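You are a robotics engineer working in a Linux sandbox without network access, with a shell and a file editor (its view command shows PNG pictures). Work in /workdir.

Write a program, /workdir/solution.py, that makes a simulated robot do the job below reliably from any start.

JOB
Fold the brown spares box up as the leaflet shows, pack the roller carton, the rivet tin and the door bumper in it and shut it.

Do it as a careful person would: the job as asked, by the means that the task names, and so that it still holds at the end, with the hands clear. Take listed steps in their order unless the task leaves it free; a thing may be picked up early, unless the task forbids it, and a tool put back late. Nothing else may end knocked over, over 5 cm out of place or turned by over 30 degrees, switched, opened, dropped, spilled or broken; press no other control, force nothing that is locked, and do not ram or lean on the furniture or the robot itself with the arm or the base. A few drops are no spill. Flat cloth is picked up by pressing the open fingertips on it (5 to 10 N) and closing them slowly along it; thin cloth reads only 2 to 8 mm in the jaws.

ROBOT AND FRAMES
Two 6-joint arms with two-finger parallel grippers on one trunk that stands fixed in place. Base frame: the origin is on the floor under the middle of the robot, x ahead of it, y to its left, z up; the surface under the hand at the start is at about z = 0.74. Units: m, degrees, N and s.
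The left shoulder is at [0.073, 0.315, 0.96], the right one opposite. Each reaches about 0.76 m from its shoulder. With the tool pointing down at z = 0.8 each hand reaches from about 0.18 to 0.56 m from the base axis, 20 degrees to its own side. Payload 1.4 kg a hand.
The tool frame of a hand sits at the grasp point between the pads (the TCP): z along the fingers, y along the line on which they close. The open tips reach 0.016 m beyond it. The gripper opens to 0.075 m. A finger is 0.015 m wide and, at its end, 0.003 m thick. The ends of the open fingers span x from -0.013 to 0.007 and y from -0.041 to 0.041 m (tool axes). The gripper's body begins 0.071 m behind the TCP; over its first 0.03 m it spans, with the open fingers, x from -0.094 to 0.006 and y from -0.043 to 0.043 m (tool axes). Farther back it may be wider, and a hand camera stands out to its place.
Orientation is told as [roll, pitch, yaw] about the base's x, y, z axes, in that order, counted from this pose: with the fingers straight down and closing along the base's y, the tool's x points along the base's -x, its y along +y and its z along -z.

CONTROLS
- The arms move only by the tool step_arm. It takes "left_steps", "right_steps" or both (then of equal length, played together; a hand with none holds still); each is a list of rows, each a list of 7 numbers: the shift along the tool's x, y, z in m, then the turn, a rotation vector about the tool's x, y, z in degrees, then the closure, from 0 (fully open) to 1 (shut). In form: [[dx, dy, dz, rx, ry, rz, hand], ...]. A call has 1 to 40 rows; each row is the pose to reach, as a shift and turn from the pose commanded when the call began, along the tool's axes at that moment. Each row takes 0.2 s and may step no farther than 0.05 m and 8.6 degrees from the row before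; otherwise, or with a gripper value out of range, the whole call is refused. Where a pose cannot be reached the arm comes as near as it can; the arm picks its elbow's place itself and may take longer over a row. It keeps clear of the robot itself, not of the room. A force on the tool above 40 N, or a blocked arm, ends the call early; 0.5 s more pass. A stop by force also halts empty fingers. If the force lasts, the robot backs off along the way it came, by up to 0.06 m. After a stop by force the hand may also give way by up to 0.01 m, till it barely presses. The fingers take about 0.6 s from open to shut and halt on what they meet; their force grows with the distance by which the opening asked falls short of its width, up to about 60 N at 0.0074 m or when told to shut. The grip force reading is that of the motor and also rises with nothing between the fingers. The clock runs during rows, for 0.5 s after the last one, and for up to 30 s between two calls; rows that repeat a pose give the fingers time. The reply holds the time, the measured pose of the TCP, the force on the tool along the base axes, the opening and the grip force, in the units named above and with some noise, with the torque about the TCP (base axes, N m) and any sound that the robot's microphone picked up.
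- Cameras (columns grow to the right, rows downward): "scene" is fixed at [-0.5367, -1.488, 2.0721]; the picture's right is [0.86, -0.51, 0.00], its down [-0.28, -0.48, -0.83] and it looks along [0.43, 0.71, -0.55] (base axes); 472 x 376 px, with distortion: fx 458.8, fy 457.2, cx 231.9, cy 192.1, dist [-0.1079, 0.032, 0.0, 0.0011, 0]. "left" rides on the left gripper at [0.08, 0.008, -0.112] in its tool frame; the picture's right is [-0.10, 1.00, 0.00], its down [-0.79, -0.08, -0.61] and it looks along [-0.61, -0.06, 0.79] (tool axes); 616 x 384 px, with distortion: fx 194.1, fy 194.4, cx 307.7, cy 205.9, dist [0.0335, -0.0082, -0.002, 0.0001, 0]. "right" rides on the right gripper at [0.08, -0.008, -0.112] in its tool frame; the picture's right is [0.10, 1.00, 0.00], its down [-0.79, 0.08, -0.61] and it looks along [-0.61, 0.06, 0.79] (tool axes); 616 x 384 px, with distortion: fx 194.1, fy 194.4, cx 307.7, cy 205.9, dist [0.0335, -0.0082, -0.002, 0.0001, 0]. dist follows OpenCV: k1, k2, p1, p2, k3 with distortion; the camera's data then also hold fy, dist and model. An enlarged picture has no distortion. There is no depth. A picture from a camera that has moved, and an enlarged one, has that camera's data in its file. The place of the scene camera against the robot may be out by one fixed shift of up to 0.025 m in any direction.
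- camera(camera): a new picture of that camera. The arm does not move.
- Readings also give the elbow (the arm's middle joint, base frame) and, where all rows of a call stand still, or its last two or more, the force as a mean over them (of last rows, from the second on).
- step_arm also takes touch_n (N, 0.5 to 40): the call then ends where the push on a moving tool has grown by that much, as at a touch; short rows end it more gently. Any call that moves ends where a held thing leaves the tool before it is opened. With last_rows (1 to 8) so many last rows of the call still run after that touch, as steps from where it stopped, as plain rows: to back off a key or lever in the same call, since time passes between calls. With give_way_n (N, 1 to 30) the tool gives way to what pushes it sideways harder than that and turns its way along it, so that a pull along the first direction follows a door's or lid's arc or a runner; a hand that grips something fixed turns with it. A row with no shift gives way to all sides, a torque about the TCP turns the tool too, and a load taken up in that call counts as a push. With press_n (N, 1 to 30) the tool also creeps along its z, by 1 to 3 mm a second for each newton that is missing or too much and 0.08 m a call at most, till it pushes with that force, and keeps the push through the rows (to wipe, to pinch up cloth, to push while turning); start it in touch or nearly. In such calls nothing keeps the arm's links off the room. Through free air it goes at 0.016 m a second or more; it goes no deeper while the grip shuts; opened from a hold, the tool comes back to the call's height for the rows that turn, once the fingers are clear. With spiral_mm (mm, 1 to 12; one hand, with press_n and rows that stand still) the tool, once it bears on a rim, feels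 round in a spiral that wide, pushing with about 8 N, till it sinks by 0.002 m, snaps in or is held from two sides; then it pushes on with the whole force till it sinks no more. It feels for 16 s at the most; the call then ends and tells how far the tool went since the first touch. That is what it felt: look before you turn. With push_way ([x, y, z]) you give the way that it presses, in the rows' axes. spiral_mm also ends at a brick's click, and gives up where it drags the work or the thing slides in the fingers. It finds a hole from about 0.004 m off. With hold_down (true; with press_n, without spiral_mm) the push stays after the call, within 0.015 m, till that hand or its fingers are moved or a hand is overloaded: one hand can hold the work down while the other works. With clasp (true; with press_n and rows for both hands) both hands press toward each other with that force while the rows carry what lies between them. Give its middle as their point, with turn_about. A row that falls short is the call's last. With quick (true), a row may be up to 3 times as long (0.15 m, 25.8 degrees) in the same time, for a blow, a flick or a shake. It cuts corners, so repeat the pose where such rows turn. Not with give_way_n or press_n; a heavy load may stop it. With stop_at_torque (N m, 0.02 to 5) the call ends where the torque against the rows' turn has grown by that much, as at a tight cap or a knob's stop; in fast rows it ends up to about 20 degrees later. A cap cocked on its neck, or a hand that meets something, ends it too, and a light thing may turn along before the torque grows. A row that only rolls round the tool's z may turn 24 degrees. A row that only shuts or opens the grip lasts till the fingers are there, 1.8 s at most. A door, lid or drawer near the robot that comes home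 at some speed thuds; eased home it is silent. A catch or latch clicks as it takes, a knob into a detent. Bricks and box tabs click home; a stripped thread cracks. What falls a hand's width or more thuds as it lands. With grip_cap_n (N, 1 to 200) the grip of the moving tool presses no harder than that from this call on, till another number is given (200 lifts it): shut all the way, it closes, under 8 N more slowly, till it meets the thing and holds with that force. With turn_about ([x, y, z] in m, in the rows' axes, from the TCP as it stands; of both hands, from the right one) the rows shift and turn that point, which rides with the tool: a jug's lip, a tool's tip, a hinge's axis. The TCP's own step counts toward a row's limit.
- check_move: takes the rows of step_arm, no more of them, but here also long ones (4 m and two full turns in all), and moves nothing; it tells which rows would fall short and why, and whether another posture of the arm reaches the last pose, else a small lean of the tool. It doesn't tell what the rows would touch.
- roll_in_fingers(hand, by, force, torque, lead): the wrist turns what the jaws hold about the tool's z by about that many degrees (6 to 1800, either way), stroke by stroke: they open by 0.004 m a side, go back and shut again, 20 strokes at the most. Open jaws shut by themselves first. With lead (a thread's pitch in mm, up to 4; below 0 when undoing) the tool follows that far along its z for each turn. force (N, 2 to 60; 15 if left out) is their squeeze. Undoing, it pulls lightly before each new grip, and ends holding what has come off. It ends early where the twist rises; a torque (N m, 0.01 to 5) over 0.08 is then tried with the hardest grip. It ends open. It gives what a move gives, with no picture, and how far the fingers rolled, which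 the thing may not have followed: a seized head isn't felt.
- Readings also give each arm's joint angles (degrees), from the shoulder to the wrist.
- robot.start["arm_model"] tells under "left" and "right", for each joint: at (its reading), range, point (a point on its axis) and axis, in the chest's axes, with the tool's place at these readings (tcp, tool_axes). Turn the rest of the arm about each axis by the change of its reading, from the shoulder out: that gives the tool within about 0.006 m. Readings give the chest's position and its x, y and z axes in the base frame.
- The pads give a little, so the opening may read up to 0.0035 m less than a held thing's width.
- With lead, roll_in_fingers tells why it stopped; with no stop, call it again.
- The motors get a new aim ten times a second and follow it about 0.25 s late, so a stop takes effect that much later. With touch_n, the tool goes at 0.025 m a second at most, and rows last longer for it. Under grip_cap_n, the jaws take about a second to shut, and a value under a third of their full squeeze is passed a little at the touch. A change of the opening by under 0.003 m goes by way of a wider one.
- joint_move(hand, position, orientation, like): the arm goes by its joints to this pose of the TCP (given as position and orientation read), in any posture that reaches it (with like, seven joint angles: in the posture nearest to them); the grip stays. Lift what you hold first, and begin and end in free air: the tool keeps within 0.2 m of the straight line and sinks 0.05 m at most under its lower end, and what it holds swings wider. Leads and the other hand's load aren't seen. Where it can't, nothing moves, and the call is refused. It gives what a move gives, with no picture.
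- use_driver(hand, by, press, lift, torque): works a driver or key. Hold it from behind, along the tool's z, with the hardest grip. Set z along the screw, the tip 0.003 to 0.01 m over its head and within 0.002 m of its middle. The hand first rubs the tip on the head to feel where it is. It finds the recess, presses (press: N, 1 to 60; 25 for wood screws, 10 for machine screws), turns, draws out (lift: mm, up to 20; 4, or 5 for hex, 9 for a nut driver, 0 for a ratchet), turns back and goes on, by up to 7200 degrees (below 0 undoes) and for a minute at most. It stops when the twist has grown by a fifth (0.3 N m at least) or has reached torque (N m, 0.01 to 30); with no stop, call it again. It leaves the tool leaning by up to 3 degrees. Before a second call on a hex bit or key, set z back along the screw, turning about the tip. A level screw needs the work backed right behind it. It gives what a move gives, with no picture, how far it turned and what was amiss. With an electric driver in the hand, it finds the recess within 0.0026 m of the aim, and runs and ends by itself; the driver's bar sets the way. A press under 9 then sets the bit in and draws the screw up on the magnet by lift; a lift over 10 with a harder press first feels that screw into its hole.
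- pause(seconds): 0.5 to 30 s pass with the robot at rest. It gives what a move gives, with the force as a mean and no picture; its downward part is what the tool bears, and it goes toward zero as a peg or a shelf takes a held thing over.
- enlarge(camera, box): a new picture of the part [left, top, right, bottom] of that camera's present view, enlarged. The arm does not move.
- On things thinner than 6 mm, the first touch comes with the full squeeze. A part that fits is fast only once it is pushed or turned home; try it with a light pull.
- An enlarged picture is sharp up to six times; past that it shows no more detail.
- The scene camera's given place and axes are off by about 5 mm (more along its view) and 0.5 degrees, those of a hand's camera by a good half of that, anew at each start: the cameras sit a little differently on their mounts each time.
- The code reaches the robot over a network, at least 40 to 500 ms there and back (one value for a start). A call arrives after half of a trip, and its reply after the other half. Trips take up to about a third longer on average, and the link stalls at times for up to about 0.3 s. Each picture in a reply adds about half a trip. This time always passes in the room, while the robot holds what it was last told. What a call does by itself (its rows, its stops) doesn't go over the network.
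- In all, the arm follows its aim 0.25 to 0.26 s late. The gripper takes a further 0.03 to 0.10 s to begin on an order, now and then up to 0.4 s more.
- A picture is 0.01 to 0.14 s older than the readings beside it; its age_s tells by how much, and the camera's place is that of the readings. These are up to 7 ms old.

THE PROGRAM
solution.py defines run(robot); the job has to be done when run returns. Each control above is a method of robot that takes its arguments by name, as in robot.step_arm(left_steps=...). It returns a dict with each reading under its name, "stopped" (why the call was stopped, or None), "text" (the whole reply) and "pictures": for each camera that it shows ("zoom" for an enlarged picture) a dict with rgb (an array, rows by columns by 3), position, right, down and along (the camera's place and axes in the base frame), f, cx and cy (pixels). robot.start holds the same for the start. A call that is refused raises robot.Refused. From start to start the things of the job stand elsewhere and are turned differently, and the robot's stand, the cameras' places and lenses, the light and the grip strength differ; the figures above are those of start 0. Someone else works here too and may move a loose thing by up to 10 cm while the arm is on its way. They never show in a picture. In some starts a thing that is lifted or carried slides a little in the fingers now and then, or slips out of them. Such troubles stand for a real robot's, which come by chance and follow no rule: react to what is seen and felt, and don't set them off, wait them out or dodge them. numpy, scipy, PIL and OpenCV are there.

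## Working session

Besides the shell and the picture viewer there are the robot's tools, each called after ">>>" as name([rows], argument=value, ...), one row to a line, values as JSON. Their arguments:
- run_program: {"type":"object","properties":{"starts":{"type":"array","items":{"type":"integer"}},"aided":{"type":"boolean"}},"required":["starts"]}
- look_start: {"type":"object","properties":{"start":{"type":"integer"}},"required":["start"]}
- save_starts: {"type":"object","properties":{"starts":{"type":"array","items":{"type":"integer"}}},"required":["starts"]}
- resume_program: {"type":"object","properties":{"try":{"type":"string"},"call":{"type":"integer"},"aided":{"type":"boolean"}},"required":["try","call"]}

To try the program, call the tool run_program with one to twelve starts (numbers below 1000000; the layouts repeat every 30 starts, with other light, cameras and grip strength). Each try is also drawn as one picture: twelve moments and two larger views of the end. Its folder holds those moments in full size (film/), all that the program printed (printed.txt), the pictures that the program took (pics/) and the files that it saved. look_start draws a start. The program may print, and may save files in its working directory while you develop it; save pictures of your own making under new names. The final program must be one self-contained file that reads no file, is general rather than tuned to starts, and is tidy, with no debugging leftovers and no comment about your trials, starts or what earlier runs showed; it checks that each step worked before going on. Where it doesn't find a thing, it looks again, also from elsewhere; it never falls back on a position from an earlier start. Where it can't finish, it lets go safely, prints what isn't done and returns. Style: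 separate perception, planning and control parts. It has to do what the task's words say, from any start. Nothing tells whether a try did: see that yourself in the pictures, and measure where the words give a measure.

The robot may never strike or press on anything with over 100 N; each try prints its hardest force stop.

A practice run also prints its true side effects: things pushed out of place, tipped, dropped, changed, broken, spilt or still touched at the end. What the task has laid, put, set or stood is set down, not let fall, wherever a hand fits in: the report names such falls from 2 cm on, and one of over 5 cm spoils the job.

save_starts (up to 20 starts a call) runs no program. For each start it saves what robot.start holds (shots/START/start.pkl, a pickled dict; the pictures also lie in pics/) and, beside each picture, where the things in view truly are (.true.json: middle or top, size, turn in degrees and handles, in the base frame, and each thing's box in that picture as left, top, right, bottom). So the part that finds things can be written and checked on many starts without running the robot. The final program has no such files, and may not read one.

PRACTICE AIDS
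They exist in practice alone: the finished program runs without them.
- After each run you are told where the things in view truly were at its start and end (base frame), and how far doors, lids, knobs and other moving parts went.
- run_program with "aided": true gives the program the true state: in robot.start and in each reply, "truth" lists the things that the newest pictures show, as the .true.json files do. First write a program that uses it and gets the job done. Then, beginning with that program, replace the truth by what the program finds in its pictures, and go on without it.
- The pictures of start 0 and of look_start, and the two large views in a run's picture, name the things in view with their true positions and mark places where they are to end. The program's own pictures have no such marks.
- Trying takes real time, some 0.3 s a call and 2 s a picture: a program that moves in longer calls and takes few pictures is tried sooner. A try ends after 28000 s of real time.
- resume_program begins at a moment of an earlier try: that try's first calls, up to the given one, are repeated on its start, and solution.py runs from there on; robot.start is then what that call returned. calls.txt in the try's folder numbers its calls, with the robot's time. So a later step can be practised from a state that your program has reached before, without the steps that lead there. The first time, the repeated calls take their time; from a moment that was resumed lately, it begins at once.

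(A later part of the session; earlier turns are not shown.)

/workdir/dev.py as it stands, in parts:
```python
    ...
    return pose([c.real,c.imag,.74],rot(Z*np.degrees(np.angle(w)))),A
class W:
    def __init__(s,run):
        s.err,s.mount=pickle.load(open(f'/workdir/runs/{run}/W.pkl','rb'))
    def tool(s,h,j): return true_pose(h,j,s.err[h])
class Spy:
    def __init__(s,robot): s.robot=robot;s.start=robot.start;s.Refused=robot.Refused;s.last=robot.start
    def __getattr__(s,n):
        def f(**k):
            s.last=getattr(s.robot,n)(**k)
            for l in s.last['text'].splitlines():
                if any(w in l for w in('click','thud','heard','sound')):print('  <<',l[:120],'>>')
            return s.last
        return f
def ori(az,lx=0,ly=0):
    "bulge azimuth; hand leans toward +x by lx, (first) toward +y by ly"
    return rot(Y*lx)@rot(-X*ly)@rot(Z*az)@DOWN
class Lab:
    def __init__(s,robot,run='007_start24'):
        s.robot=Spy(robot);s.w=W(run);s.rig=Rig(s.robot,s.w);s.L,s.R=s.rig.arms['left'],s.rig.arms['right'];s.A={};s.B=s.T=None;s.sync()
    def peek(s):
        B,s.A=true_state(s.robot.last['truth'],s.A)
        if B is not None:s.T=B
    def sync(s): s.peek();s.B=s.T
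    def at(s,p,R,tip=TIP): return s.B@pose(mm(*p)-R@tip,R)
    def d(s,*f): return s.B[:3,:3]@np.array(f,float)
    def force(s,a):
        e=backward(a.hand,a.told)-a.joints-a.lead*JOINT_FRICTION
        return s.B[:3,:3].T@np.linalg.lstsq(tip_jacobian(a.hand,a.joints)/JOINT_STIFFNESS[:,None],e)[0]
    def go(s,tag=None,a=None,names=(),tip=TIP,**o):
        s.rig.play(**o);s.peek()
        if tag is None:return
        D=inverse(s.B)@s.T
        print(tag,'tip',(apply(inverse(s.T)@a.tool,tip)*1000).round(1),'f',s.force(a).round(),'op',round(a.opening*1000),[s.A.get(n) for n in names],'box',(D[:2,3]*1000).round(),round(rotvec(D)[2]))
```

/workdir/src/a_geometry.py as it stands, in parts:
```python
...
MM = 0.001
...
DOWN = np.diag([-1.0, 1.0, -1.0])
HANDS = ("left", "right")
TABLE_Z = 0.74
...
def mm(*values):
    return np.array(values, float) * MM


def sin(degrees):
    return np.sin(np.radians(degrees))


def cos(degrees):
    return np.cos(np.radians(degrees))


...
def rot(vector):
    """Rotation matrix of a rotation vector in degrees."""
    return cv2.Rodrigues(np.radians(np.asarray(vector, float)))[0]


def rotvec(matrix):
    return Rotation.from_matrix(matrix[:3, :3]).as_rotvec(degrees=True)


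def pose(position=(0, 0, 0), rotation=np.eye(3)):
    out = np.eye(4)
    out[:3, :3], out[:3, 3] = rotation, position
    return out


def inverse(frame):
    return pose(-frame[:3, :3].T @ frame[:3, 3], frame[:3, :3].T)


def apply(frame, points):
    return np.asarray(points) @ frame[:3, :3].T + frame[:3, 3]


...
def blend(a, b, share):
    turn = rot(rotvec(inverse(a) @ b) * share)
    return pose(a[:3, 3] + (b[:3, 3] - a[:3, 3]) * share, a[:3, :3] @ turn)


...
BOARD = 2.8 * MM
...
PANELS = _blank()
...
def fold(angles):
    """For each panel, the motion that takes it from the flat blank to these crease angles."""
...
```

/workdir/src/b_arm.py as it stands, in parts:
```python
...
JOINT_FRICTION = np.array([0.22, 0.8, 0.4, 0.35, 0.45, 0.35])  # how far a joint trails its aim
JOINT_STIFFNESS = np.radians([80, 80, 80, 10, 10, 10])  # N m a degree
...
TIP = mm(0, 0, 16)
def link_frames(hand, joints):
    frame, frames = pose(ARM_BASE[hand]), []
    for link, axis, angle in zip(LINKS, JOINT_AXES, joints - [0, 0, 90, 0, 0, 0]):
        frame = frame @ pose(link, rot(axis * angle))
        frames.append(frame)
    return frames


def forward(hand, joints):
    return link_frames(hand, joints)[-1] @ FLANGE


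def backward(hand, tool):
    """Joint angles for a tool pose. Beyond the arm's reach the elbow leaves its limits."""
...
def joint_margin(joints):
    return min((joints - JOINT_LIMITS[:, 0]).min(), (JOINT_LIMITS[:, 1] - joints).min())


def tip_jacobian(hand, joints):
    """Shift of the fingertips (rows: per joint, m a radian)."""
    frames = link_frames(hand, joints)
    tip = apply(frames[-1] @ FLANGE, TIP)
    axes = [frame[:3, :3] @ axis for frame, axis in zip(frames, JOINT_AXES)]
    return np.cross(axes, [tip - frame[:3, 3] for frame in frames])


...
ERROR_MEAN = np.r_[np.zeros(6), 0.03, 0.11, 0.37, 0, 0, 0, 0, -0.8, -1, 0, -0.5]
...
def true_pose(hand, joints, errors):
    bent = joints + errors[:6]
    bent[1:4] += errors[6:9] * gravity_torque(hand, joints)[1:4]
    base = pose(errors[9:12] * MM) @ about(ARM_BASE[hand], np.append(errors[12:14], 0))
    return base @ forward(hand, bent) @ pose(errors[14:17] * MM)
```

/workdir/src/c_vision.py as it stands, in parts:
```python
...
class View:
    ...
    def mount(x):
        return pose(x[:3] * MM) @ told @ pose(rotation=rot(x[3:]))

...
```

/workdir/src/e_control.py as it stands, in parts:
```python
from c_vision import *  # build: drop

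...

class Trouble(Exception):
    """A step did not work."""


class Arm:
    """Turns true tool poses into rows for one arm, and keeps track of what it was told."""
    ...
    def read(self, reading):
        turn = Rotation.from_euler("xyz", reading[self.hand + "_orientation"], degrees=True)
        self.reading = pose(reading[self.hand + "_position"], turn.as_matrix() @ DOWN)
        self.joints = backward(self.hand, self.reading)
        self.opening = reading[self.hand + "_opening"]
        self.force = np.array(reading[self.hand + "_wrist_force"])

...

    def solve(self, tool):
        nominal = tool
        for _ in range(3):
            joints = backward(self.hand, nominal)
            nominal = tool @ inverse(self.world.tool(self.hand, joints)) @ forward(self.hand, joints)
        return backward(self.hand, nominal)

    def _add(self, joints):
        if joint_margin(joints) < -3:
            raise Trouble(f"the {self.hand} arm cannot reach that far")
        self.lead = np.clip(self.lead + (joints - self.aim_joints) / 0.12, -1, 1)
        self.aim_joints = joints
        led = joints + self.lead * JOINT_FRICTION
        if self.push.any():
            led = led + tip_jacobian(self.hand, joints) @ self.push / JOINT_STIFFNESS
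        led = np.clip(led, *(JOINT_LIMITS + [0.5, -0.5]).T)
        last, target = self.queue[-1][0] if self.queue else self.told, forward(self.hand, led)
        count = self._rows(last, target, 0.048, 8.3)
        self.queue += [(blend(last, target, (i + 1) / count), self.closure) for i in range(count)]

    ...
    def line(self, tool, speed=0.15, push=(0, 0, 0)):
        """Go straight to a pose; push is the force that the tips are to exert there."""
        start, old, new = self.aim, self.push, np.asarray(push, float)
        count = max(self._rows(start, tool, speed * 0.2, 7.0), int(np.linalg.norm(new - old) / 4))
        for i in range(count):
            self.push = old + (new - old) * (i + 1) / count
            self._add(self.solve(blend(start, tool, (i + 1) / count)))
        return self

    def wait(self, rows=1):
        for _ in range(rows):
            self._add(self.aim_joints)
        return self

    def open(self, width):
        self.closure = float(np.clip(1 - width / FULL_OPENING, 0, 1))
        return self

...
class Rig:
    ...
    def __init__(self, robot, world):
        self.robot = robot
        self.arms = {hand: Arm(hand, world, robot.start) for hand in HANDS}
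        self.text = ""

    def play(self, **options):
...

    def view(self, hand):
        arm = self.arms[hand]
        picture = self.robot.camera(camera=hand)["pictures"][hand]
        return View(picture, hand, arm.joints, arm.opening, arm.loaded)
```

View /tmp/m.png

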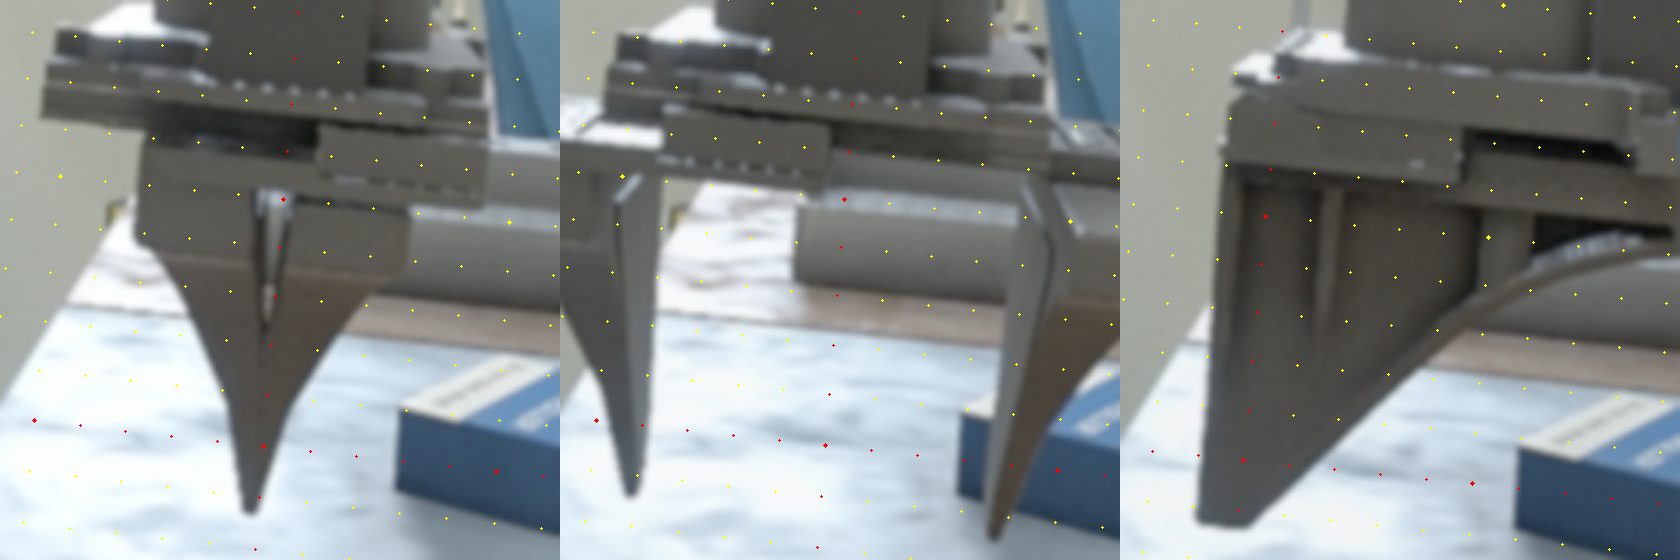

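```bash
cd /workdir && cat >> src/b_arm.py <<'E'


# The shape of an arm, as balls (x, y, z, radius)

def _finger_balls():
    """One finger: its pad lies in the plane y = 0 and it thickens towards +y."""
    levels = [(14, -5, 3), (10, -9, 4), (5, -14, 4.5), (0, -19, 5), (-6, -24, 6.5), (-13, -30, 8.5),
              (-21, -37, 12), (-30, -46, 15), (-41, -60, 20), (-57, -92, 27)]
    return np.array([mm(x, thick / 2, z, thick / 2) for z, end, thick in levels
                     for x in np.linspace(6.5 - thick / 2, end + thick / 2, 3 if z > 7 else 5)])


def _body_balls():
    rails = [(x, y, -78, 12) for x in np.linspace(-4, -84, 5) for y in np.linspace(-35, 35, 5)]
    motor = [(-44, 0, z, 31) for z in range(-105, -190, -20)] + [(-78, 0, -95, 16)]
    camera = [(x, 0, -124, 10) for x in range(0, 80, 15)] + [(88, 0, -122, 24)]
    return np.array(rails + motor + camera) * MM


FINGER_BALLS, BODY_BALLS = _finger_balls(), _body_balls()
PLATFORM = mm((-300, -440, 820), (160, 440, 860))


def hand_balls(tool, opening):
    finger = FINGER_BALLS + [0, opening / 2, 0, 0]
    balls = np.vstack([finger, finger * [1, -1, 1, 1], BODY_BALLS])
    return np.column_stack([apply(tool, balls[:, :3]), balls[:, 3]])


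def arm_balls(hand, joints):
    places = [frame[:3, 3] for frame in link_frames(hand, joints)]
    return np.array([[*point, 40 * MM] for a, b, count in ((1, 2, 8), (2, 3, 9), (3, 4, 3))
                     for point in np.linspace(places[a], places[b], count, endpoint=False)])


def gap_between(a, b):
    return (cdist(a[:, :3], b[:, :3]) - a[:, 3:] - b[:, 3]).min()


def gaps_to_block(balls, block):
    beyond = np.maximum(block[0] - balls[:, :3], balls[:, :3] - block[1])
    return np.linalg.norm(np.maximum(beyond, 0), axis=1) + np.minimum(beyond.max(1), 0) - balls[:, 3]
E
sed -i '1a from scipy.spatial.distance import cdist' src/b_arm.py
cat > /tmp/a.py <<'E'
import sys;sys.path.insert(0,'/workdir')
from dev import *
import re
C=pickle.load(open('runs/018_start24/C.pkl','rb'))
al=lambda h,T:np.vstack([hand_balls(T,0),arm_balls(h,backward(h,T))[4:]])
ok=[];bad=[];pl=[]
for a,b,t in C:
    m=re.findall(r'\(row (\d+)',t);k=min(map(int,m))-1 if m else None
    if b is not None and 'body' not in t:
        if k is None:ok.append(min(gap_between(al('left',a[i]),al('right',b[i])) for i in range(20,40)))
        else:
            A,B=al('left',a[k]),al('right',b[k]);D=cdist(A[:,:3],B[:,:3])-A[:,3:]-B[:,3];i,j=np.unravel_index(D.argmin(),D.shape)
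            bad.append((round(gap_between(al('left',a[k-1]),al('right',b[k-1]))*1000),round(D.min()*1000),int(i),int(j)))
    elif b is None:
        g=gaps_to_block(hand_balls(a[k],0),PLATFORM);pl.append((round(gaps_to_block(hand_balls(a[k-1],0),PLATFORM).min()*1000),round(g.min()*1000),int(g.argmin())))
print(len(FINGER_BALLS),np.sort(ok)[:30]*1000);print(sorted(bad));print(sorted(pl))
E
python /tmp/a.py
```

```text
46 [-70.5 -70.2 -61.2 -60.4 -58.4 -54.  -53.7 -51.8 -50.6 -50.3 -50.1 -49.9 -48.6 -47.9 -47.2 -46.7 -43.2 -40.7 -40.7 -39.5 -38.4 -38.1 -38.  -37.9 -37.8 -37.8 -37.3 -37.
 -37.  -36.7]
[(-20, -20, 91, 117), (-19, -16, 112, 91), (-18, -14, 124, 129), (-17, -16, 111, 96), (-16, -20, 115, 96), (-15, -20, 102, 112), (-13, -18, 102, 112), (-13, -18, 129, 115), (-13, -17, 112, 102), (-13, -12, 124, 127), (-13, -11, 101, 96), (-12, -16, 114, 113), (-11, -14, 112, 103), (-11, -13, 92, 115), (-9, -12, 45, 106), (-8, -12, 92, 107), (-7, -11, 91, 116), (-6, -10, 91, 112), (-4, -9, 91, 114), (-4, -9, 116, 111), (-3, -7, 102, 96), (0, -3, 91, 112), (1, 0, 106, 41), (6, 2, 113, 116), (11, 5, 116, 116), (12, 7, 113, 96), (17, 13, 112, 116), (24, 18, 114, 116), (28, 22, 112, 116), (38, 33, 112, 116)]
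[(-11, -13, 129), (-10, -12, 129), (-9, -11, 129), (-7, -10, 129), (-7, -9, 129), (-7, -9, 129), (-6, -9, 92), (-5, -9, 97), (-5, -8, 92), (-5, -7, 129), (-4, -9, 102), (-4, -8, 92), (-4, -8, 92), (-4, -8, 92), (-4, -8, 92), (-4, -6, 129), (-3, -8, 112), (-3, -7, 91), (-3, -6, 92), (-2, -6, 91), (-2, -4, 129), (-1, -7, 112), (0, -4, 92), (0, -3, 92), (0, -3, 107), (0, -2, 92), (1, -5, 112), (1, -5, 112), (1, -4, 91), (1, -4, 112), (1, -2, 87), (1, -1, 107), (1, -1, 112), (2, -2, 88), (2, -2, 94), (2, -2, 96), (2, -1, 96), (3, -1, 87), (3, 0, 92), (7, 4, 87)]
```

```bash
cd /workdir && cat > /tmp/a.py <<'E'
import sys;sys.path.insert(0,'/workdir')
from dev import *
import re
C=pickle.load(open('runs/018_start24/C.pkl','rb'))
al=lambda h,T:np.vstack([hand_balls(T,0),arm_balls(h,backward(h,T))[4:]])
ok=[];bad=[];pl=[]
for a,b,t in C[:120]:
    if 'body' in t:continue
    a0,b0=[blend(p[-1],p[0],1/.65) for p in(a,b)]
    g=[gap_between(al('left',a[i]),al('right',b[i]))*1000 for i in range(40)]
    m=re.findall(r'\(row (\d+)',t)
    if not m and min(g)<-30:
        k=int(np.argmin(g));A,B=al('left',a[k]),al('right',b[k]);D=cdist(A[:,:3],B[:,:3])-A[:,3:]-B[:,3];i,j=np.unravel_index(D.argmin(),D.shape);ok.append((round(min(g)),int(i),int(j),round(D[:129,:129].min()*1000)))
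    if m and len(bad)<4:bad.append(t)
print(ok,bad)
E
python /tmp/a.py
```

```text
[(-47, 119, 129, -35), (-43, 119, 117, -43), (-60, 145, 145, -55), (-54, 118, 117, -54), (-37, 117, 111, -37), (-41, 117, 96, -41), (-38, 112, 117, -38), (-38, 97, 118, -38), (-70, 145, 144, -51), (-38, 117, 114, -38), (-34, 117, 102, -34), (-48, 117, 118, -48), (-33, 122, 117, -33), (-32, 129, 107, -12), (-37, 117, 117, -37), (-49, 145, 145, -41), (-38, 118, 125, -38), (-52, 129, 117, -25), (-33, 129, 118, -31), (-35, 117, 113, -35), (-41, 117, 108, -41), (-34, 102, 117, -34), (-36, 119, 124, -36), (-37, 117, 111, -37), (-38, 114, 117, -38), (-51, 129, 118, -25), (-36, 122, 118, -36), (-34, 129, 117, -22), (-37, 143, 142, -27), (-50, 117, 117, -50), (-54, 143, 141, -21), (-61, 143, 144, -34), (-40, 118, 122, -40), (-33, 116, 117, -33), (-35, 98, 117, -35), (-58, 145, 145, -42), (-50, 119, 129, -31), (-50, 129, 118, -24), (-70, 143, 143, -49), (-31, 117, 122, -31), (-47, 117, 118, -47), (-38, 117, 122, -38), (-30, 124, 129, -15)] ['right hand would fall short: row 4, 5, 6 (row 4: the arm would meet the other arm; short by 0.003 m and 1.0 degrees; another posture of the arm reaches the last pose)', 'left hand would fall short: row 9 (row 9: the arm would meet the other arm; short by 0.003 m and 1.0 degrees; no clear posture reaches the last pose from here; it does with the tool turned by [-12.0, -9.0, 0.0] degrees about the base axes)', 'right hand would fall short: row 27, 28, 29, 30, 31, 32 (row 27: the arm would meet the other arm; short by 0.004 m and 1.0 degrees; another posture of the arm reaches the last pose)', 'right hand would fall short: row 22 (row 22: the arm would meet the other arm; short by 0.004 m and 2.0 degrees; another posture of the arm reaches the last pose)']
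```

```bash
cd /workdir && cat > /tmp/a.py <<'E'
import sys;sys.path.insert(0,'/workdir')
from dev import *
import re
C=pickle.load(open('runs/018_start24/C.pkl','rb'))
al=lambda h,T,o=0:np.vstack([hand_balls(T,o),arm_balls(h,backward(h,T))[4:]])
n=0
for a,b,t in C[:40]:
    if 'body' in t:continue
    g=[round(gap_between(al('left',a[i]),al('right',b[i]))*1000) for i in range(0,40,4)]
    f=[round(gap_between(al('left',a[i],.075)[:92],al('right',b[i],.075)[:92])*1000) for i in range(0,40,4)]
    m=re.findall(r'(left|right) hand would fall short: row ([\d, ]+)',t)
    if n<22:print(g,f,[(h,r.split(',')[0],r.split(',')[-1]) for h,r in m]);n+=1
E
python /tmp/a.py
```

```text
[145, 135, 116, 94, 68, 33, 9, -18, -22, -47] [110, 97, 78, 59, 40, 24, 10, 1, -6, -12] []
[98, 81, 66, 50, 34, 16, 0, -16, -18, -19] [75, 59, 43, 24, 5, -15, -11, -19, -17, -17] []
[98, 78, 58, 40, 23, 7, -4, -21, -32, -33] [71, 49, 30, 11, -5, -13, -14, 11, 0, -20] []
[153, 140, 123, 104, 85, 67, 50, 34, 18, -5] [121, 104, 85, 67, 50, 35, 24, 19, 20, 27] []
[50, 28, 7, -18, -25, -35, -43, -52, -50, -51] [49, 30, 13, -1, -9, -12, -18, -21, -19, -23] [('right', '4', ' 6 ')]
[113, 96, 81, 66, 53, 39, 28, 15, 3, -9] [89, 71, 56, 42, 33, 24, 16, 10, 7, 7] []
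[137, 128, 117, 109, 108, 107, 94, 76, 61, 54] [112, 98, 85, 71, 67, 66, 44, 31, 35, 54] []
[112, 90, 66, 45, 22, -1, -21, -28, -38, -46] [92, 70, 48, 31, 26, 3, -8, -10, -15, -4] []
[67, 43, 18, -7, -16, -19, -41, -35, -31, -33] [61, 42, 25, 12, 3, -5, -14, -23, -12, 1] [('left', '9 ', '9 ')]
[83, 60, 38, 17, -2, -15, -22, -29, -32, -49] [64, 40, 19, 2, -14, -17, -18, -16, -22, -14] []
[140, 128, 112, 94, 74, 54, 35, 16, 1, -16] [107, 91, 72, 51, 30, 11, -5, -6, 8, 2] []
[95, 71, 47, 29, 11, -7, -20, -20, -22, -27] [90, 60, 30, 3, -12, -12, -7, -1, -7, -16] [('right', '27', ' 32 ')]
[80, 61, 38, 18, -2, -15, -17, -31, -31, -33] [69, 51, 35, 22, 14, 12, 12, 9, 3, 5] []
[150, 144, 136, 114, 93, 73, 40, 5, -22, -13] [114, 105, 95, 73, 53, 35, 18, 3, -9, -16] []
[125, 107, 87, 68, 48, 26, 5, -13, -24, -38] [105, 86, 69, 52, 39, 15, -7, -16, -13, -11] []
[122, 102, 78, 54, 30, 12, -4, -16, -18, -25] [99, 77, 54, 36, 27, 30, 10, -16, -6, 13] [('right', '22 ', '22 ')]
[73, 49, 25, 2, -16, -19, -27, -34, -31, -30] [56, 32, 8, -14, -17, -17, -14, -20, -17, -15] []
[84, 62, 40, 22, -2, -14, -16, -20, -30, -33] [73, 58, 49, 38, 27, 17, 7, -3, -15, -23] []
[128, 110, 95, 77, 57, 40, 28, 22, 10, -12] [113, 89, 68, 50, 30, 13, 0, -13, -16, -9] []
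[124, 110, 96, 82, 70, 58, 49, 31, 15, 10] [89, 72, 56, 40, 24, 11, -3, -12, -21, -13] []
[151, 143, 134, 124, 113, 96, 77, 59, 39, 19] [117, 106, 94, 82, 69, 50, 32, 9, -8, -15] []
[135, 120, 103, 82, 63, 44, 32, 28, 13, -2] [115, 100, 82, 62, 40, 17, 2, -1, -8, -13] []
```

```bash
cd /workdir
cat >> src/a_geometry.py <<'E'


PANEL_BLOCKS = np.array([[[*panel.outline.min(0), 0], [*panel.outline.max(0), BOARD]]
                         for panel in PANELS.values()])
E
cat > src/d_plan.py <<'E'
from c_vision import *  # build: drop
import itertools

# ======================================================================================
# Planning: attitudes of the hands, clearances and free ways
# ======================================================================================


class Trouble(Exception):
    """A step did not work."""


def attitude(azimuth, lean_x=0.0, lean_y=0.0):
    """Fingers down with their slanted edge towards the azimuth; the wrist leans to +x and +y."""
    return rot(Y * lean_x) @ rot(-X * lean_y) @ rot(Z * azimuth) @ DOWN


class Step:
    """A pose of a hand, with its opening, the force it exerts and the creases' angles by then."""

    def __init__(self, tool, opening=0.0, push=(0, 0, 0), speed=0.1, angles=None):
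        self.tool, self.opening, self.speed = tool, opening, speed
        self.push, self.angles = np.asarray(push, float), angles or {}

    def within(self, frame):
        return Step(frame @ self.tool, self.opening, frame[:3, :3] @ self.push, self.speed,
                    self.angles)


def pushing(hand, joints, push):
    """The joint aims at which the soft arm exerts this force."""
    return joints + tip_jacobian(hand, joints) @ push / JOINT_STIFFNESS if push.any() else joints


def told_balls(hand, joints, opening):
    return np.vstack([hand_balls(forward(hand, joints), opening), arm_balls(hand, joints)[4:]])


def gaps_to_box(world, balls, angles=None):
    frames = fold({**world.angles, **(angles or {})})
    gaps = np.full(len(balls), np.inf)
    for name, block in zip(PANELS, PANEL_BLOCKS):
        local = apply(inverse(world.box @ frames[name]), balls[:, :3])
        gaps = np.minimum(gaps, gaps_to_block(np.column_stack([local, balls[:, 3]]), block))
    return gaps


class Posture:
    """An arm at a step: where it truly is, where its controller takes it to be, and its room."""

    def __init__(self, world, hand, step):
        joints = world.joints_for(hand, step.tool)
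        told = pushing(hand, joints, step.push)
        fingers = hand_balls(step.tool, step.opening)
        self.true = np.vstack([fingers, arm_balls(hand, joints)[4:]])
        self.told = told_balls(hand, told, step.opening)
        bulk = fingers[fingers[:, 3] > 7 * MM]
        self.room = {
            "joints": min(joint_margin(joints), joint_margin(told)) * 2.5 * MM,
            "platform": min(gaps_to_block(b, PLATFORM).min() for b in (self.true, self.told)) - 5 * MM,
            "table": (bulk[:, 2] - bulk[:, 3]).min() - TABLE_Z + 10 * MM,
            "box": gaps_to_box(world, bulk, step.angles).min() + 10 * MM,
            "leaflet": world.gap_to_leaflet(self.true) + 10 * MM}

    def gap_to(self, other):
        return min(gap_between(self.true, other.true), gap_between(self.told, other.told)) - 10 * MM
E
python - <<'E'
s=open('/workdir/src/e_control.py').read()
s=s.replace('from c_vision import','from d_plan import').replace('''class Trouble(Exception):
    """A step did not work."""


''','')
a=s.index('    def solve(self');b=s.index('    def _add(')
s=s[:a]+s[b:]
s=s.replace('self.solve(blend(start, tool, (i + 1) / count))','self.world.joints_for(self.hand, blend(start, tool, (i + 1) / count))')
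s=s.replace('''        led = joints + self.lead * JOINT_FRICTION
        if self.push.any():
            led = led + tip_jacobian(self.hand, joints) @ self.push / JOINT_STIFFNESS
''','''        led = pushing(self.hand, joints, self.push) + self.lead * JOINT_FRICTION
''')
s=s.replace('''    def wait(self''','''    def swing(self, joints):
        """Go by the joints, through free air."""
        start = self.aim_joints
        count = int(np.abs(joints - start).max() / 7) + 1
        for i in range(count):
            self._add(start + (joints - start) * (i + 1) / count)
        return self

    def follow(self, steps):
        for step in steps:
            self.open(step.opening).line(step.tool, step.speed, step.push)
        return self

    def wait(self''')
open('/workdir/src/e_control.py','w').write(s)
s=open('/workdir/dev.py').read()
a=s.index('class W:');b=s.index('class Spy')
s=s[:a]+'''class W:
    def __init__(s,run=None,foot=.635):
        s.foot=foot;s.angles={};s.box=pose([.38,0,.74])
        if run:s.err,s.mount=pickle.load(open(f'/workdir/runs/{run}/W.pkl','rb'))
        else:s.err={h:ERROR_MEAN for h in HANDS}
    def tool(s,h,j): return true_pose(h,j,s.err[h])
    def joints_for(s,h,tool):
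        nominal=tool
        for _ in range(3):
            j=backward(h,nominal);nominal=tool@inverse(s.tool(h,j))@forward(h,j)
        return backward(h,nominal)
    def gap_to_leaflet(s,b): return ((s.foot-b[:,0])*cos(20)+(b[:,2]-.74)*sin(20)-b[:,3]).min()
def search(w,jobs,cap=.03,keep=40,show=3):
    """jobs: (hand, fn(R)->steps in box frame, azimuths, leans x, leans y)"""
    O=[]
    for h,fn,*grid in jobs:
        o=[]
        for c in itertools.product(*grid):
            st=[t.within(w.box) for t in fn(attitude(*c))];st=[st[i] for i in sorted(set(np.linspace(0,len(st)-1,7).round().astype(int)))]
            if min(joint_margin(backward(h,t.tool)) for t in st)<-5:continue
            P=[Posture(w,h,t) for t in st];room={k:min(p.room[k] for p in P) for k in P[0].room};o.append((min(room.values()),c,P,room))
        o.sort(key=lambda x:-x[0]);O.append(o)
        if not o:print('none for',h);return
    f=lambda x:(x[1],{k[:2]:round(v*1000) for k,v in x[3].items()})
    if len(O)==1:
        for x in O[0][:show]:print(f(x))
        return
    O=[[x for x in o if x[0]>min(cap,o[0][0])-.015] for o in O];O=[o[::max(1,len(o)//keep)] for o in O]
    res=[]
    for a in O[0]:
        for b in O[1]:
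            g=min(p.gap_to(b[2][-1]) for p in a[2]);res.append((min(g,a[0],b[0],cap)+.05*(min(g,.06)+a[0]+b[0]),g,a,b))
    res.sort(key=lambda x:-x[0])
    for _,g,a,b in res[:show]:print('gap',round(g*1000),f(a),f(b))
'''+s[b:]
s=s.replace("def sync(s): s.peek();s.B=s.T","""def sync(s): s.peek();s.B=s.w.box=s.T;s.w.angles=s.A
    def run(s,a,steps): return a.follow([t.within(s.B) for t in steps])
    def goto(s,a,step,z=.86):
        T=step.within(s.B).tool;up=lambda T:pose([0,0,max(0,z-T[2,3])])@T
        a.line(up(a.aim)).open(step.opening).swing(s.w.joints_for(a.hand,up(T))).line(T);return a
    def snap(s,*hands):
        for h in hands or HANDS:
            v=s.rig.view(h);s.peek();s.shots.append((v,s.T,dict(s.A),s.rig.arms[h].tool@s.w.mount[h],{k:(a.joints,a.opening,a.push) for k,a in s.rig.arms.items()}))
        pickle.dump(s.shots,open('S.pkl','wb'))""").replace("s.A={};s.B","s.shots=[];s.A={};s.B")
open('/workdir/dev.py','w').write(s)
E
cat > prim.py <<'E'
from dev import *
CORNERS=np.array([mm(x,y,16) for x in(6,-5) for y in(-2,2)])
def tip_at(p,R,tip=TIP):
    "tip centre over p, lowest corner at p's height"
    low=((CORNERS-TIP)@R.T)[:,2].min()
    return pose(mm(*p)-R@tip-Z*low*.7,R)
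def hold(p,R,push,op=0.,h=30):
    return [Step(tip_at((*p,h),R),op),Step(tip_at((*p,12),R),op),Step(tip_at((*p,2.8),R),op,speed=.025),Step(tip_at((*p,2.8),R),op,push)]
def side_fold(s,R,top,y=0,N=10,Ft=3.3):
    n='side'+'+-'[s<0];S=[Step(tip_at((s*153,y,25),R)),Step(tip_at((s*153,y,6),R)),Step(tip_at((s*150,y,0.3),R),speed=.02),Step(tip_at((s*146,y,0),R),0,(-s*N,0,-1),.02)]
    for a in [*range(8,int(top)-3,8),top]:
        r=np.interp(a,[50,90],[54.5,44]);rad=np.interp(a,[20,60,90],[N,2,0]);o=np.interp(a,[0,60],[1.4,4])
        e=np.array([s*cos(a),0,sin(a)]);t=np.array([-s*sin(a),0,cos(a)])
        S.append(Step(tip_at(np.array([s*91.5,y,1.4])+r*e-o*t,R),0,-rad*e+Ft*t,.05,{n:a}))
    return S
E
cat > /tmp/a.py <<'E'
import sys;sys.path.insert(0,'/workdir')
from prim import *
import time;t=time.time()
w=W(foot=.535);w.box=pose([.37,-.03,.74])
for s,hx in((1,-50),(-1,45)):
  w.angles={'side+':90*(s<0)}
  for ph,hh,k in(('left','right',1),('right','left',-1)):
    print(s,ph)
    search(w,[(ph,lambda R:side_fold(s,R,130)[2:],[-90*k],[0,-5*s,5*s],k*np.arange(0,46,10)),(hh,lambda R:hold((hx,0),R,(s*5,0,-22))[-1:],k*np.arange(-30,151,30),range(-40,21,10),-k*np.arange(0,46,15))],show=2)
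print(time.time()-t)
E
python /tmp/a.py | sed 's/np.int64//g'
```

```text
1 left
gap 59 ((-90, -5, (20)), {'jo': 62, 'pl': 96, 'ta': 47, 'bo': 40, 'le': 19}) (((90), -30, (0)), {'jo': 138, 'pl': 26, 'ta': 42, 'bo': 39, 'le': 212})
gap 45 ((-90, -5, (20)), {'jo': 62, 'pl': 96, 'ta': 47, 'bo': 40, 'le': 19}) (((90), -20, (-30)), {'jo': 80, 'pl': 41, 'ta': 43, 'bo': 40, 'le': 211})
1 right
gap 43 ((90, -5, (-10)), {'jo': 51, 'pl': 103, 'ta': 48, 'bo': 41, 'le': 20}) (((-90), -20, (15)), {'jo': 146, 'pl': 50, 'ta': 46, 'bo': 43, 'le': 211})
gap 42 ((90, -5, (-10)), {'jo': 51, 'pl': 103, 'ta': 48, 'bo': 41, 'le': 20}) (((-120), -10, (45)), {'jo': 87, 'pl': 39, 'ta': 37, 'bo': 34, 'le': 174})
-1 left
gap 27 ((-90, 5, (20)), {'jo': 144, 'pl': 16, 'ta': 47, 'bo': 40, 'le': 218}) (((0), -30, (-45)), {'jo': 110, 'pl': 33, 'ta': 32, 'bo': 19, 'le': 91})
gap 33 ((-90, 5, (30)), {'jo': 117, 'pl': 15, 'ta': 45, 'bo': 37, 'le': 217}) (((0), -30, (-45)), {'jo': 110, 'pl': 33, 'ta': 32, 'bo': 19, 'le': 91})
-1 right
gap 27 ((90, 5, (-20)), {'jo': 111, 'pl': 16, 'ta': 47, 'bo': 40, 'le': 218}) (((0), -30, (45)), {'jo': 126, 'pl': 39, 'ta': 32, 'bo': 19, 'le': 91})
gap 33 ((90, 5, (-30)), {'jo': 88, 'pl': 15, 'ta': 45, 'bo': 37, 'le': 217}) (((0), -30, (45)), {'jo': 126, 'pl': 39, 'ta': 32, 'bo': 19, 'le': 91})
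11.463127851486206
```

```bash
cd /workdir && cat >> prim.py <<'E'
def drag(lab,goal):
    L,R=lab.L,lab.R
    for it in range(2):
        H=[(L,hold((0,95),attitude(-60,-10,10),(0,0,-7),.06)),(R,hold((0,-170),attitude(40,-10,-10),(0,0,-7),.06))]
        for a,S in H:
            if not it:lab.goto(a,S[0])
        lab.go()
        for a,S in H:lab.run(a,S[1:] if not it else S[-1:])
        lab.go()
        for a,S in H:
            for k in range(1,11):a.follow([S[-1].within(blend(lab.B,goal,k/10))])
        lab.go('drag',L);lab.sync();print(lab.B[:2,3]*1000,rotvec(lab.B)[2])
        if np.linalg.norm((lab.B-goal)[:2,3])<.008:break
    for a in L,R:off(a)
    lab.go();lab.sync()
def off(a,h=.04): a.line(a.aim,.1).line(pose([0,0,h])@a.aim)
E
cat > solution.py <<'E'
import sys
sys.path.insert(0,'/workdir')
from prim import *
def run(robot):
    lab=Lab(robot);L,R=lab.L,lab.R
    R.line(pose([.3,-.2,.95],attitude(20)));lab.go()
    drag(lab,pose([.385,-.03,.74]))
    for s,P,H,RP,RH,hx in((1,L,R,attitude(-90,0,20),attitude(90,-22,-20),-50),(-1,R,L,attitude(90,0,-20),attitude(-10,-25,42),45)):
        n='side'+'+-'[s<0]
        S=hold((hx,0),RH,(s*4,0,-22));F=side_fold(s,RP,90)
        if s<0:
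            lab.goto(L,Step(tip_at((60,150,100),RH)));lab.go();lab.goto(R,F[0]);lab.go()
        lab.goto(H,S[0]);lab.run(H,S[1:]);lab.go()
        lab.goto(P,F[0]);lab.run(P,F[1:4]);lab.go('touch',P,[n])
        lab.run(P,F[4:9]);lab.go('40',P,[n]);H.line(H.aim,.1,(s*1.5,0,-18))
        for top in (70,90,110,125) if s>0 else (100,120,135):
            F=side_fold(s,RP,top)
            lab.run(P,F[9:]).wait(2);lab.go(top,P,[n])
            for t in F[:7:-1]:P.line(t.within(lab.B).tool,.1)
            lab.go('   rel',P,[n])
            if lab.A[n]>84:break
        off(P,.06);off(H,.07);lab.go();lab.sync();lab.snap()
E
```

```text
(no output)
```

>>> run_program(starts=[24], aided=true)

```text
start 24: the program crashed; ended at 19 s after 8 calls; force stops 0; side effects: none; picture: runs/019_start24/film.png
truly, at the start (base frame, m): brown spares box middle [0.443, 0.001, 0.741], turned -176.0 degrees; roller carton middle [0.434, 0.289, 0.751], turned -118.0 degrees; brown spares box inside top [0.443, 0.0, 0.743], turned -176.0 degrees; rivet tin middle [0.554, 0.323, 0.75], turned -109.0 degrees; door bumper middle [0.408, -0.417, 0.75], turned 85.0 degrees; brown spares box right front ear middle [0.319, 0.096, 0.741], turned to -0.0 degrees (shut 90.0, open 0.0); brown spares box wall top middle [0.435, 0.134, 0.741], turned to -0.0 degrees (shut 90.0, open 0.0); brown spares box inner wall middle [0.433, 0.164, 0.741], turned to -0.0 degrees (shut 90.0, open 0.0); brown spares box front wall middle [0.437, 0.104, 0.741], turned to -0.0 degrees (shut 90.0, open 0.0); brown spares box right side middle [0.325, -0.006, 0.741], turned to 0.0 degrees (shut 90.0, open 0.0); brown spares box right back ear middle [0.332, -0.109, 0.741], turned to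 0.0 degrees (shut 90.0, open 0.0); brown spares box right lid wing middle [0.35, -0.21, 0.741], turned to 0.0 degrees (shut 90.0, open 0.0); brown spares box back wall middle [0.45, -0.102, 0.741], turned to -0.0 degrees (shut 90.0, open 0.0); brown spares box left front ear middle [0.554, 0.111, 0.741], turned to -0.0 degrees (shut 90.0, open 0.0); brown spares box lid middle [0.457, -0.2, 0.741], turned to 0.0 degrees (shut 90.0, open 0.0); brown spares box left side middle [0.561, 0.009, 0.741], turned to 0.0 degrees (shut 90.0, open 0.0)
truly, at the end (base frame, m): brown spares box middle [0.404, -0.021, 0.742], turned -178.0 degrees; roller carton middle [0.434, 0.289, 0.751], turned -118.0 degrees; brown spares box inside top [0.404, -0.023, 0.743], turned -178.0 degrees; rivet tin middle [0.554, 0.323, 0.75], turned -109.0 degrees; door bumper middle [0.408, -0.417, 0.75], turned 85.0 degrees; brown spares box front wall middle [0.401, 0.082, 0.741], turned to 0.0 degrees (shut 90.0, open 0.0); brown spares box wall top middle [0.4, 0.112, 0.742], turned to 0.1 degrees (shut 90.0, open 0.0); brown spares box inner wall middle [0.399, 0.141, 0.742], turned to 0.0 degrees (shut 90.0, open 0.0); brown spares box right front ear middle [0.283, 0.078, 0.742], turned to 0.0 degrees (shut 90.0, open 0.0); brown spares box right side middle [0.286, -0.025, 0.742], turned to 0.0 degrees (shut 90.0, open 0.0); brown spares box left front ear middle [0.519, 0.085, 0.742], turned to 0.0 degrees (shut 90.0, open 0.0); brown spares box back wall middle [0.407, -0.124, 0.742], turned to -0.0 degrees (shut 90.0, open 0.0); brown spares box right back ear middle [0.289, -0.127, 0.742], turned to 0.0 degrees (shut 90.0, open 0.0); brown spares box left side middle [0.522, -0.017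, 0.742], turned to 0.0 degrees (shut 90.0, open 0.0); brown spares box lid middle [0.41, -0.222, 0.742], turned to 0.0 degrees (shut 90.0, open 0.0); brown spares box left back ear middle [0.525, -0.12, 0.742], turned to 0.0 degrees (shut 90.0, open 0.0)
truly, parts that move: brown spares box right front ear turns from 90 (shut) to 0 (open) degrees: -0 at the start, -0 to -0 on the way, 0 at the end; brown spares box wall top turns from 90 (shut) to 0 (open) degrees: -0 at the start, -0 to 0.1 on the way, 0.1 at the end; brown spares box inner wall turns from 90 (shut) to 0 (open) degrees: -0 at the start, -0 to -0 on the way, 0 at the end; brown spares box front wall turns from 90 (shut) to 0 (open) degrees: -0 at the start, -0 to -0 on the way, 0 at the end; brown spares box right side turns from 90 (shut) to 0 (open) degrees: 0 at the start, 0 to 0 on the way, 0 at the end; brown spares box right back ear turns from 90 (shut) to 0 (open) degrees: 0 at the start, 0 to 0 on the way, 0 at the end; brown spares box right lid wing turns from 90 (shut) to 0 (open) degrees: 0 at the start, 0 to 0.1 on the way, 0.1 at the end; brown spares box back wall turns from 90 (shut) to 0 (open) degrees: -0 at the start, -0 to -0 on the way, -0 at the end
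drag tip [-6.9 92.   5.8] f [-2. -1. -7.] op 60 [] box [-39. -19.] -2
[405.3 -20.2] 1.835165286828487
drag tip [-6.9 91.8  5.4] f [-1. -1. -7.] op 60 [] box [-1. -0.] 0
[404.3 -20.6] 1.7012742476907667
Traceback (most recent call last):
  File "solution.py", line 13, in run
    lab.goto(H,S[0]);lab.run(H,S[1:]);lab.go()
                                      ~~~~~~^^
  File "/workdir/dev.py", line 88, in go
    s.rig.play(**o);s.peek()
    ~~~~~~~~~~^^^^^
  File "/workdir/src/e_control.py", line 118, in play
    raise Trouble(f"a move was cut short ({reply['stopped'] or short[0]})")
d_plan.Trouble: a move was cut short (right hand out of reach, approached as far as the arm can: row 13 (row 13: the arm would meet the other arm; short by 0.022 m and 6.0 degrees))
```

```bash
cd /workdir && python - <<'E'
s=open('/workdir/src/d_plan.py').read()
a=s.index('class Posture')
s=s[:a]+'''class Posture:
    """An arm's shape, both where it truly is and where its controller takes it to be."""

    def __init__(self, world, hand, joints, opening, push=np.zeros(3)):
        self.world, self.joints = world, joints
        self.aim = pushing(hand, joints, push)
        self.true = np.vstack([hand_balls(world.tool(hand, joints), opening),
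                               arm_balls(hand, joints)[4:]])
        self.told = told_balls(hand, self.aim, opening)

    def rooms(self, angles=None, touching=False):
        """How much is to spare in each respect. While touching, the fingertips do not count."""
        balls = self.true[self.true[:, 3] > 7 * MM] if touching else self.true
        platform = min(gaps_to_block(b, PLATFORM).min() for b in (self.true, self.told))
        return {"joints": min(joint_margin(self.joints), joint_margin(self.aim)) * 2.5 * MM,
                "platform": platform - 5 * MM,
                "table": (balls[:, 2] - balls[:, 3]).min() - TABLE_Z,
                "box": gaps_to_box(self.world, balls, angles).min(),
                "things": self.world.gap_to_things(balls)}

    def gap_to(self, other):
        return min(gap_between(self.true, other.true), gap_between(self.told, other.told)) - 10 * MM


def find_way(world, hand, start, goal, opening, other):
    """Joint angles to pass from start to goal through free air, or None."""
    def room(joints):
        posture = Posture(world, hand, joints, opening)
        return np.array([*posture.rooms().values(), posture.gap_to(other)])

    if room(goal)[-1] < 0:
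        return None
    ends = [(joints, room(joints) - 2 * MM) for joints in (start, goal)]

    def clear(joints):
        needed = [spare + np.abs(joints - end).max() * 0.3 * MM for end, spare in ends]
        return (room(joints) > np.minimum(np.minimum(*needed), mm(4, 12, 25, 20, 20, 15))).all()

    def passes(a, b):
        count = int(np.abs((b - a) * [1, 1, 1, 0.6, 0.5, 0.3]).max() / 2.5) + 1
        shares = sorted(np.arange(1, count) / count, key=lambda share: abs(share - 0.5))
        return all(clear(a + (b - a) * share) for share in shares)

    def stops(joints):
        tool = world.tool(hand, joints)
        aside = np.sign(ARM_BASE[hand][1]) * Y
        shifts = [Z * 0.05, Z * 0.12, (Z + aside) * 0.08, aside * 0.1, Z * 0.2, (Z + aside) * 0.16]
        return [world.joints_for(hand, pose(shift) @ tool) for shift in shifts]

    random = np.random.default_rng(0)
    fixed = [stop for pair in zip(stops(start), stops(goal)) for stop in pair] + [REST[hand]]
    drawn = [start + (goal - start) * random.uniform() + random.normal(0, 20, 6) for _ in range(120)]
    if passes(start, goal):
        return [goal]
    trees = [[[start]], [[goal]]]
    for stop in filter(clear, fixed + drawn):
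        ways = [next((way + [stop] for way in tree[:8] if passes(way[-1], stop)), None)
                for tree in trees]
        if all(ways):
            return ways[0][1:] + ways[1][-2::-1]
        for tree, way in zip(trees, ways):
            tree += [way] if way else []
    return None


REST = {hand: backward(hand, pose([0.33, side * 0.3, 0.98], attitude(-side * 20)))
        for hand, side in zip(HANDS, (1, -1))}
'''
open('/workdir/src/d_plan.py','w').write(s)
s=open('/workdir/src/e_control.py').read()
s=s.replace('''        self.robot = robot
''','''        self.robot, self.world = robot, world
''')
s=s.replace('''    def view(self''','''    def travel(self, **steps):
        """Take one hand or both through free air to the poses of these steps."""
        goals = [(hand, self.world.joints_for(hand, step.tool), step.opening)
                 for hand, step in steps.items()]
        orders = list(itertools.permutations(goals))
        if len(goals) == 2:
            orders += [((b[0], REST[b[0]], b[2]), a, b) for a, b in orders]
        for order in orders:
            ways = self._ways(order)
            if ways:
                for (hand, _, opening), way in zip(order, ways):
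                    for joints in way:
                        self.arms[hand].open(opening).swing(joints)
                    self.play()
                return
        raise Trouble("there is no free way for the hands")

    def _ways(self, order):
        state = {hand: (arm.aim_joints, arm.opening, arm.push) for hand, arm in self.arms.items()}
        ways = []
        for hand, goal, opening in order:
            start, width, _ = state.pop(hand)
            (other, stance), = state.items()
            ways.append(find_way(self.world, hand, start, goal, max(width, opening),
                                 Posture(self.world, other, *stance)))
            if ways[-1] is None:
                return None
            state[hand] = (goal, opening, np.zeros(3))
        return ways

    def view(self''')
open('/workdir/src/e_control.py','w').write(s)
s=open('/workdir/dev.py').read()
s=s.replace('gap_to_leaflet','gap_to_things')
s=s.replace("P=[Posture(w,h,t) for t in st];room={k:min(p.room[k] for p in P) for k in P[0].room}","P=[Posture(w,h,w.joints_for(h,t.tool),t.opening,t.push) for t in st];rs=[p.rooms(t.angles,True) for p,t in zip(P,st)];room={k:min(r[k] for r in rs)+.01*(k in('table','box','things')) for k in rs[0]}")
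a=s.index('    def goto');b=s.index('    def snap')
s=s[:a]+'''    def goto(s,*pairs): s.rig.travel(**{a.hand:t.within(s.B) for a,t in zip(pairs[::2],pairs[1::2])})
'''+s[b:]
open('/workdir/dev.py','w').write(s)
s=open('/workdir/prim.py').read()
a=s.index('def drag');b=s.index('def off')
s=s[:a]+'''def drag(lab,goal):
    L,R=lab.L,lab.R
    H=[(L,hold((0,95),attitude(-60,-10,10),(0,0,-6),.06)),(R,hold((0,-170),attitude(40,-10,-10),(0,0,-6),.06))]
    lab.goto(L,H[0][1][0],R,H[1][1][0])
    for a,S in H:lab.run(a,S[1:])
    lab.go();aim=lab.B
    for it in range(3):
        aim=goal@inverse(lab.B)@aim
        for a,S in H:a.follow([S[-1].within(aim)])
        lab.go();lab.sync();print('drag',lab.B[:2,3]*1000,rotvec(lab.B)[2].round(1))
        if np.linalg.norm((lab.B-goal)[:2,3])<.006:break
    for a,S in H:a.line(a.tool,.1).line(pose([0,0,.03])@a.aim)
    lab.go();lab.sync()
'''+s[b:]
open('/workdir/prim.py','w').write(s)
s=open('/workdir/solution.py').read()
a=s.index('        if s<0:');b=s.index("lab.run(P,F[1:4])")
s=s[:a]+"        lab.goto(H,S[0],P,F[0]);lab.run(H,S[1:]);lab.go();"+s[b:]
open('/workdir/solution.py','w').write(s)
E
```

```text
(no output)
```

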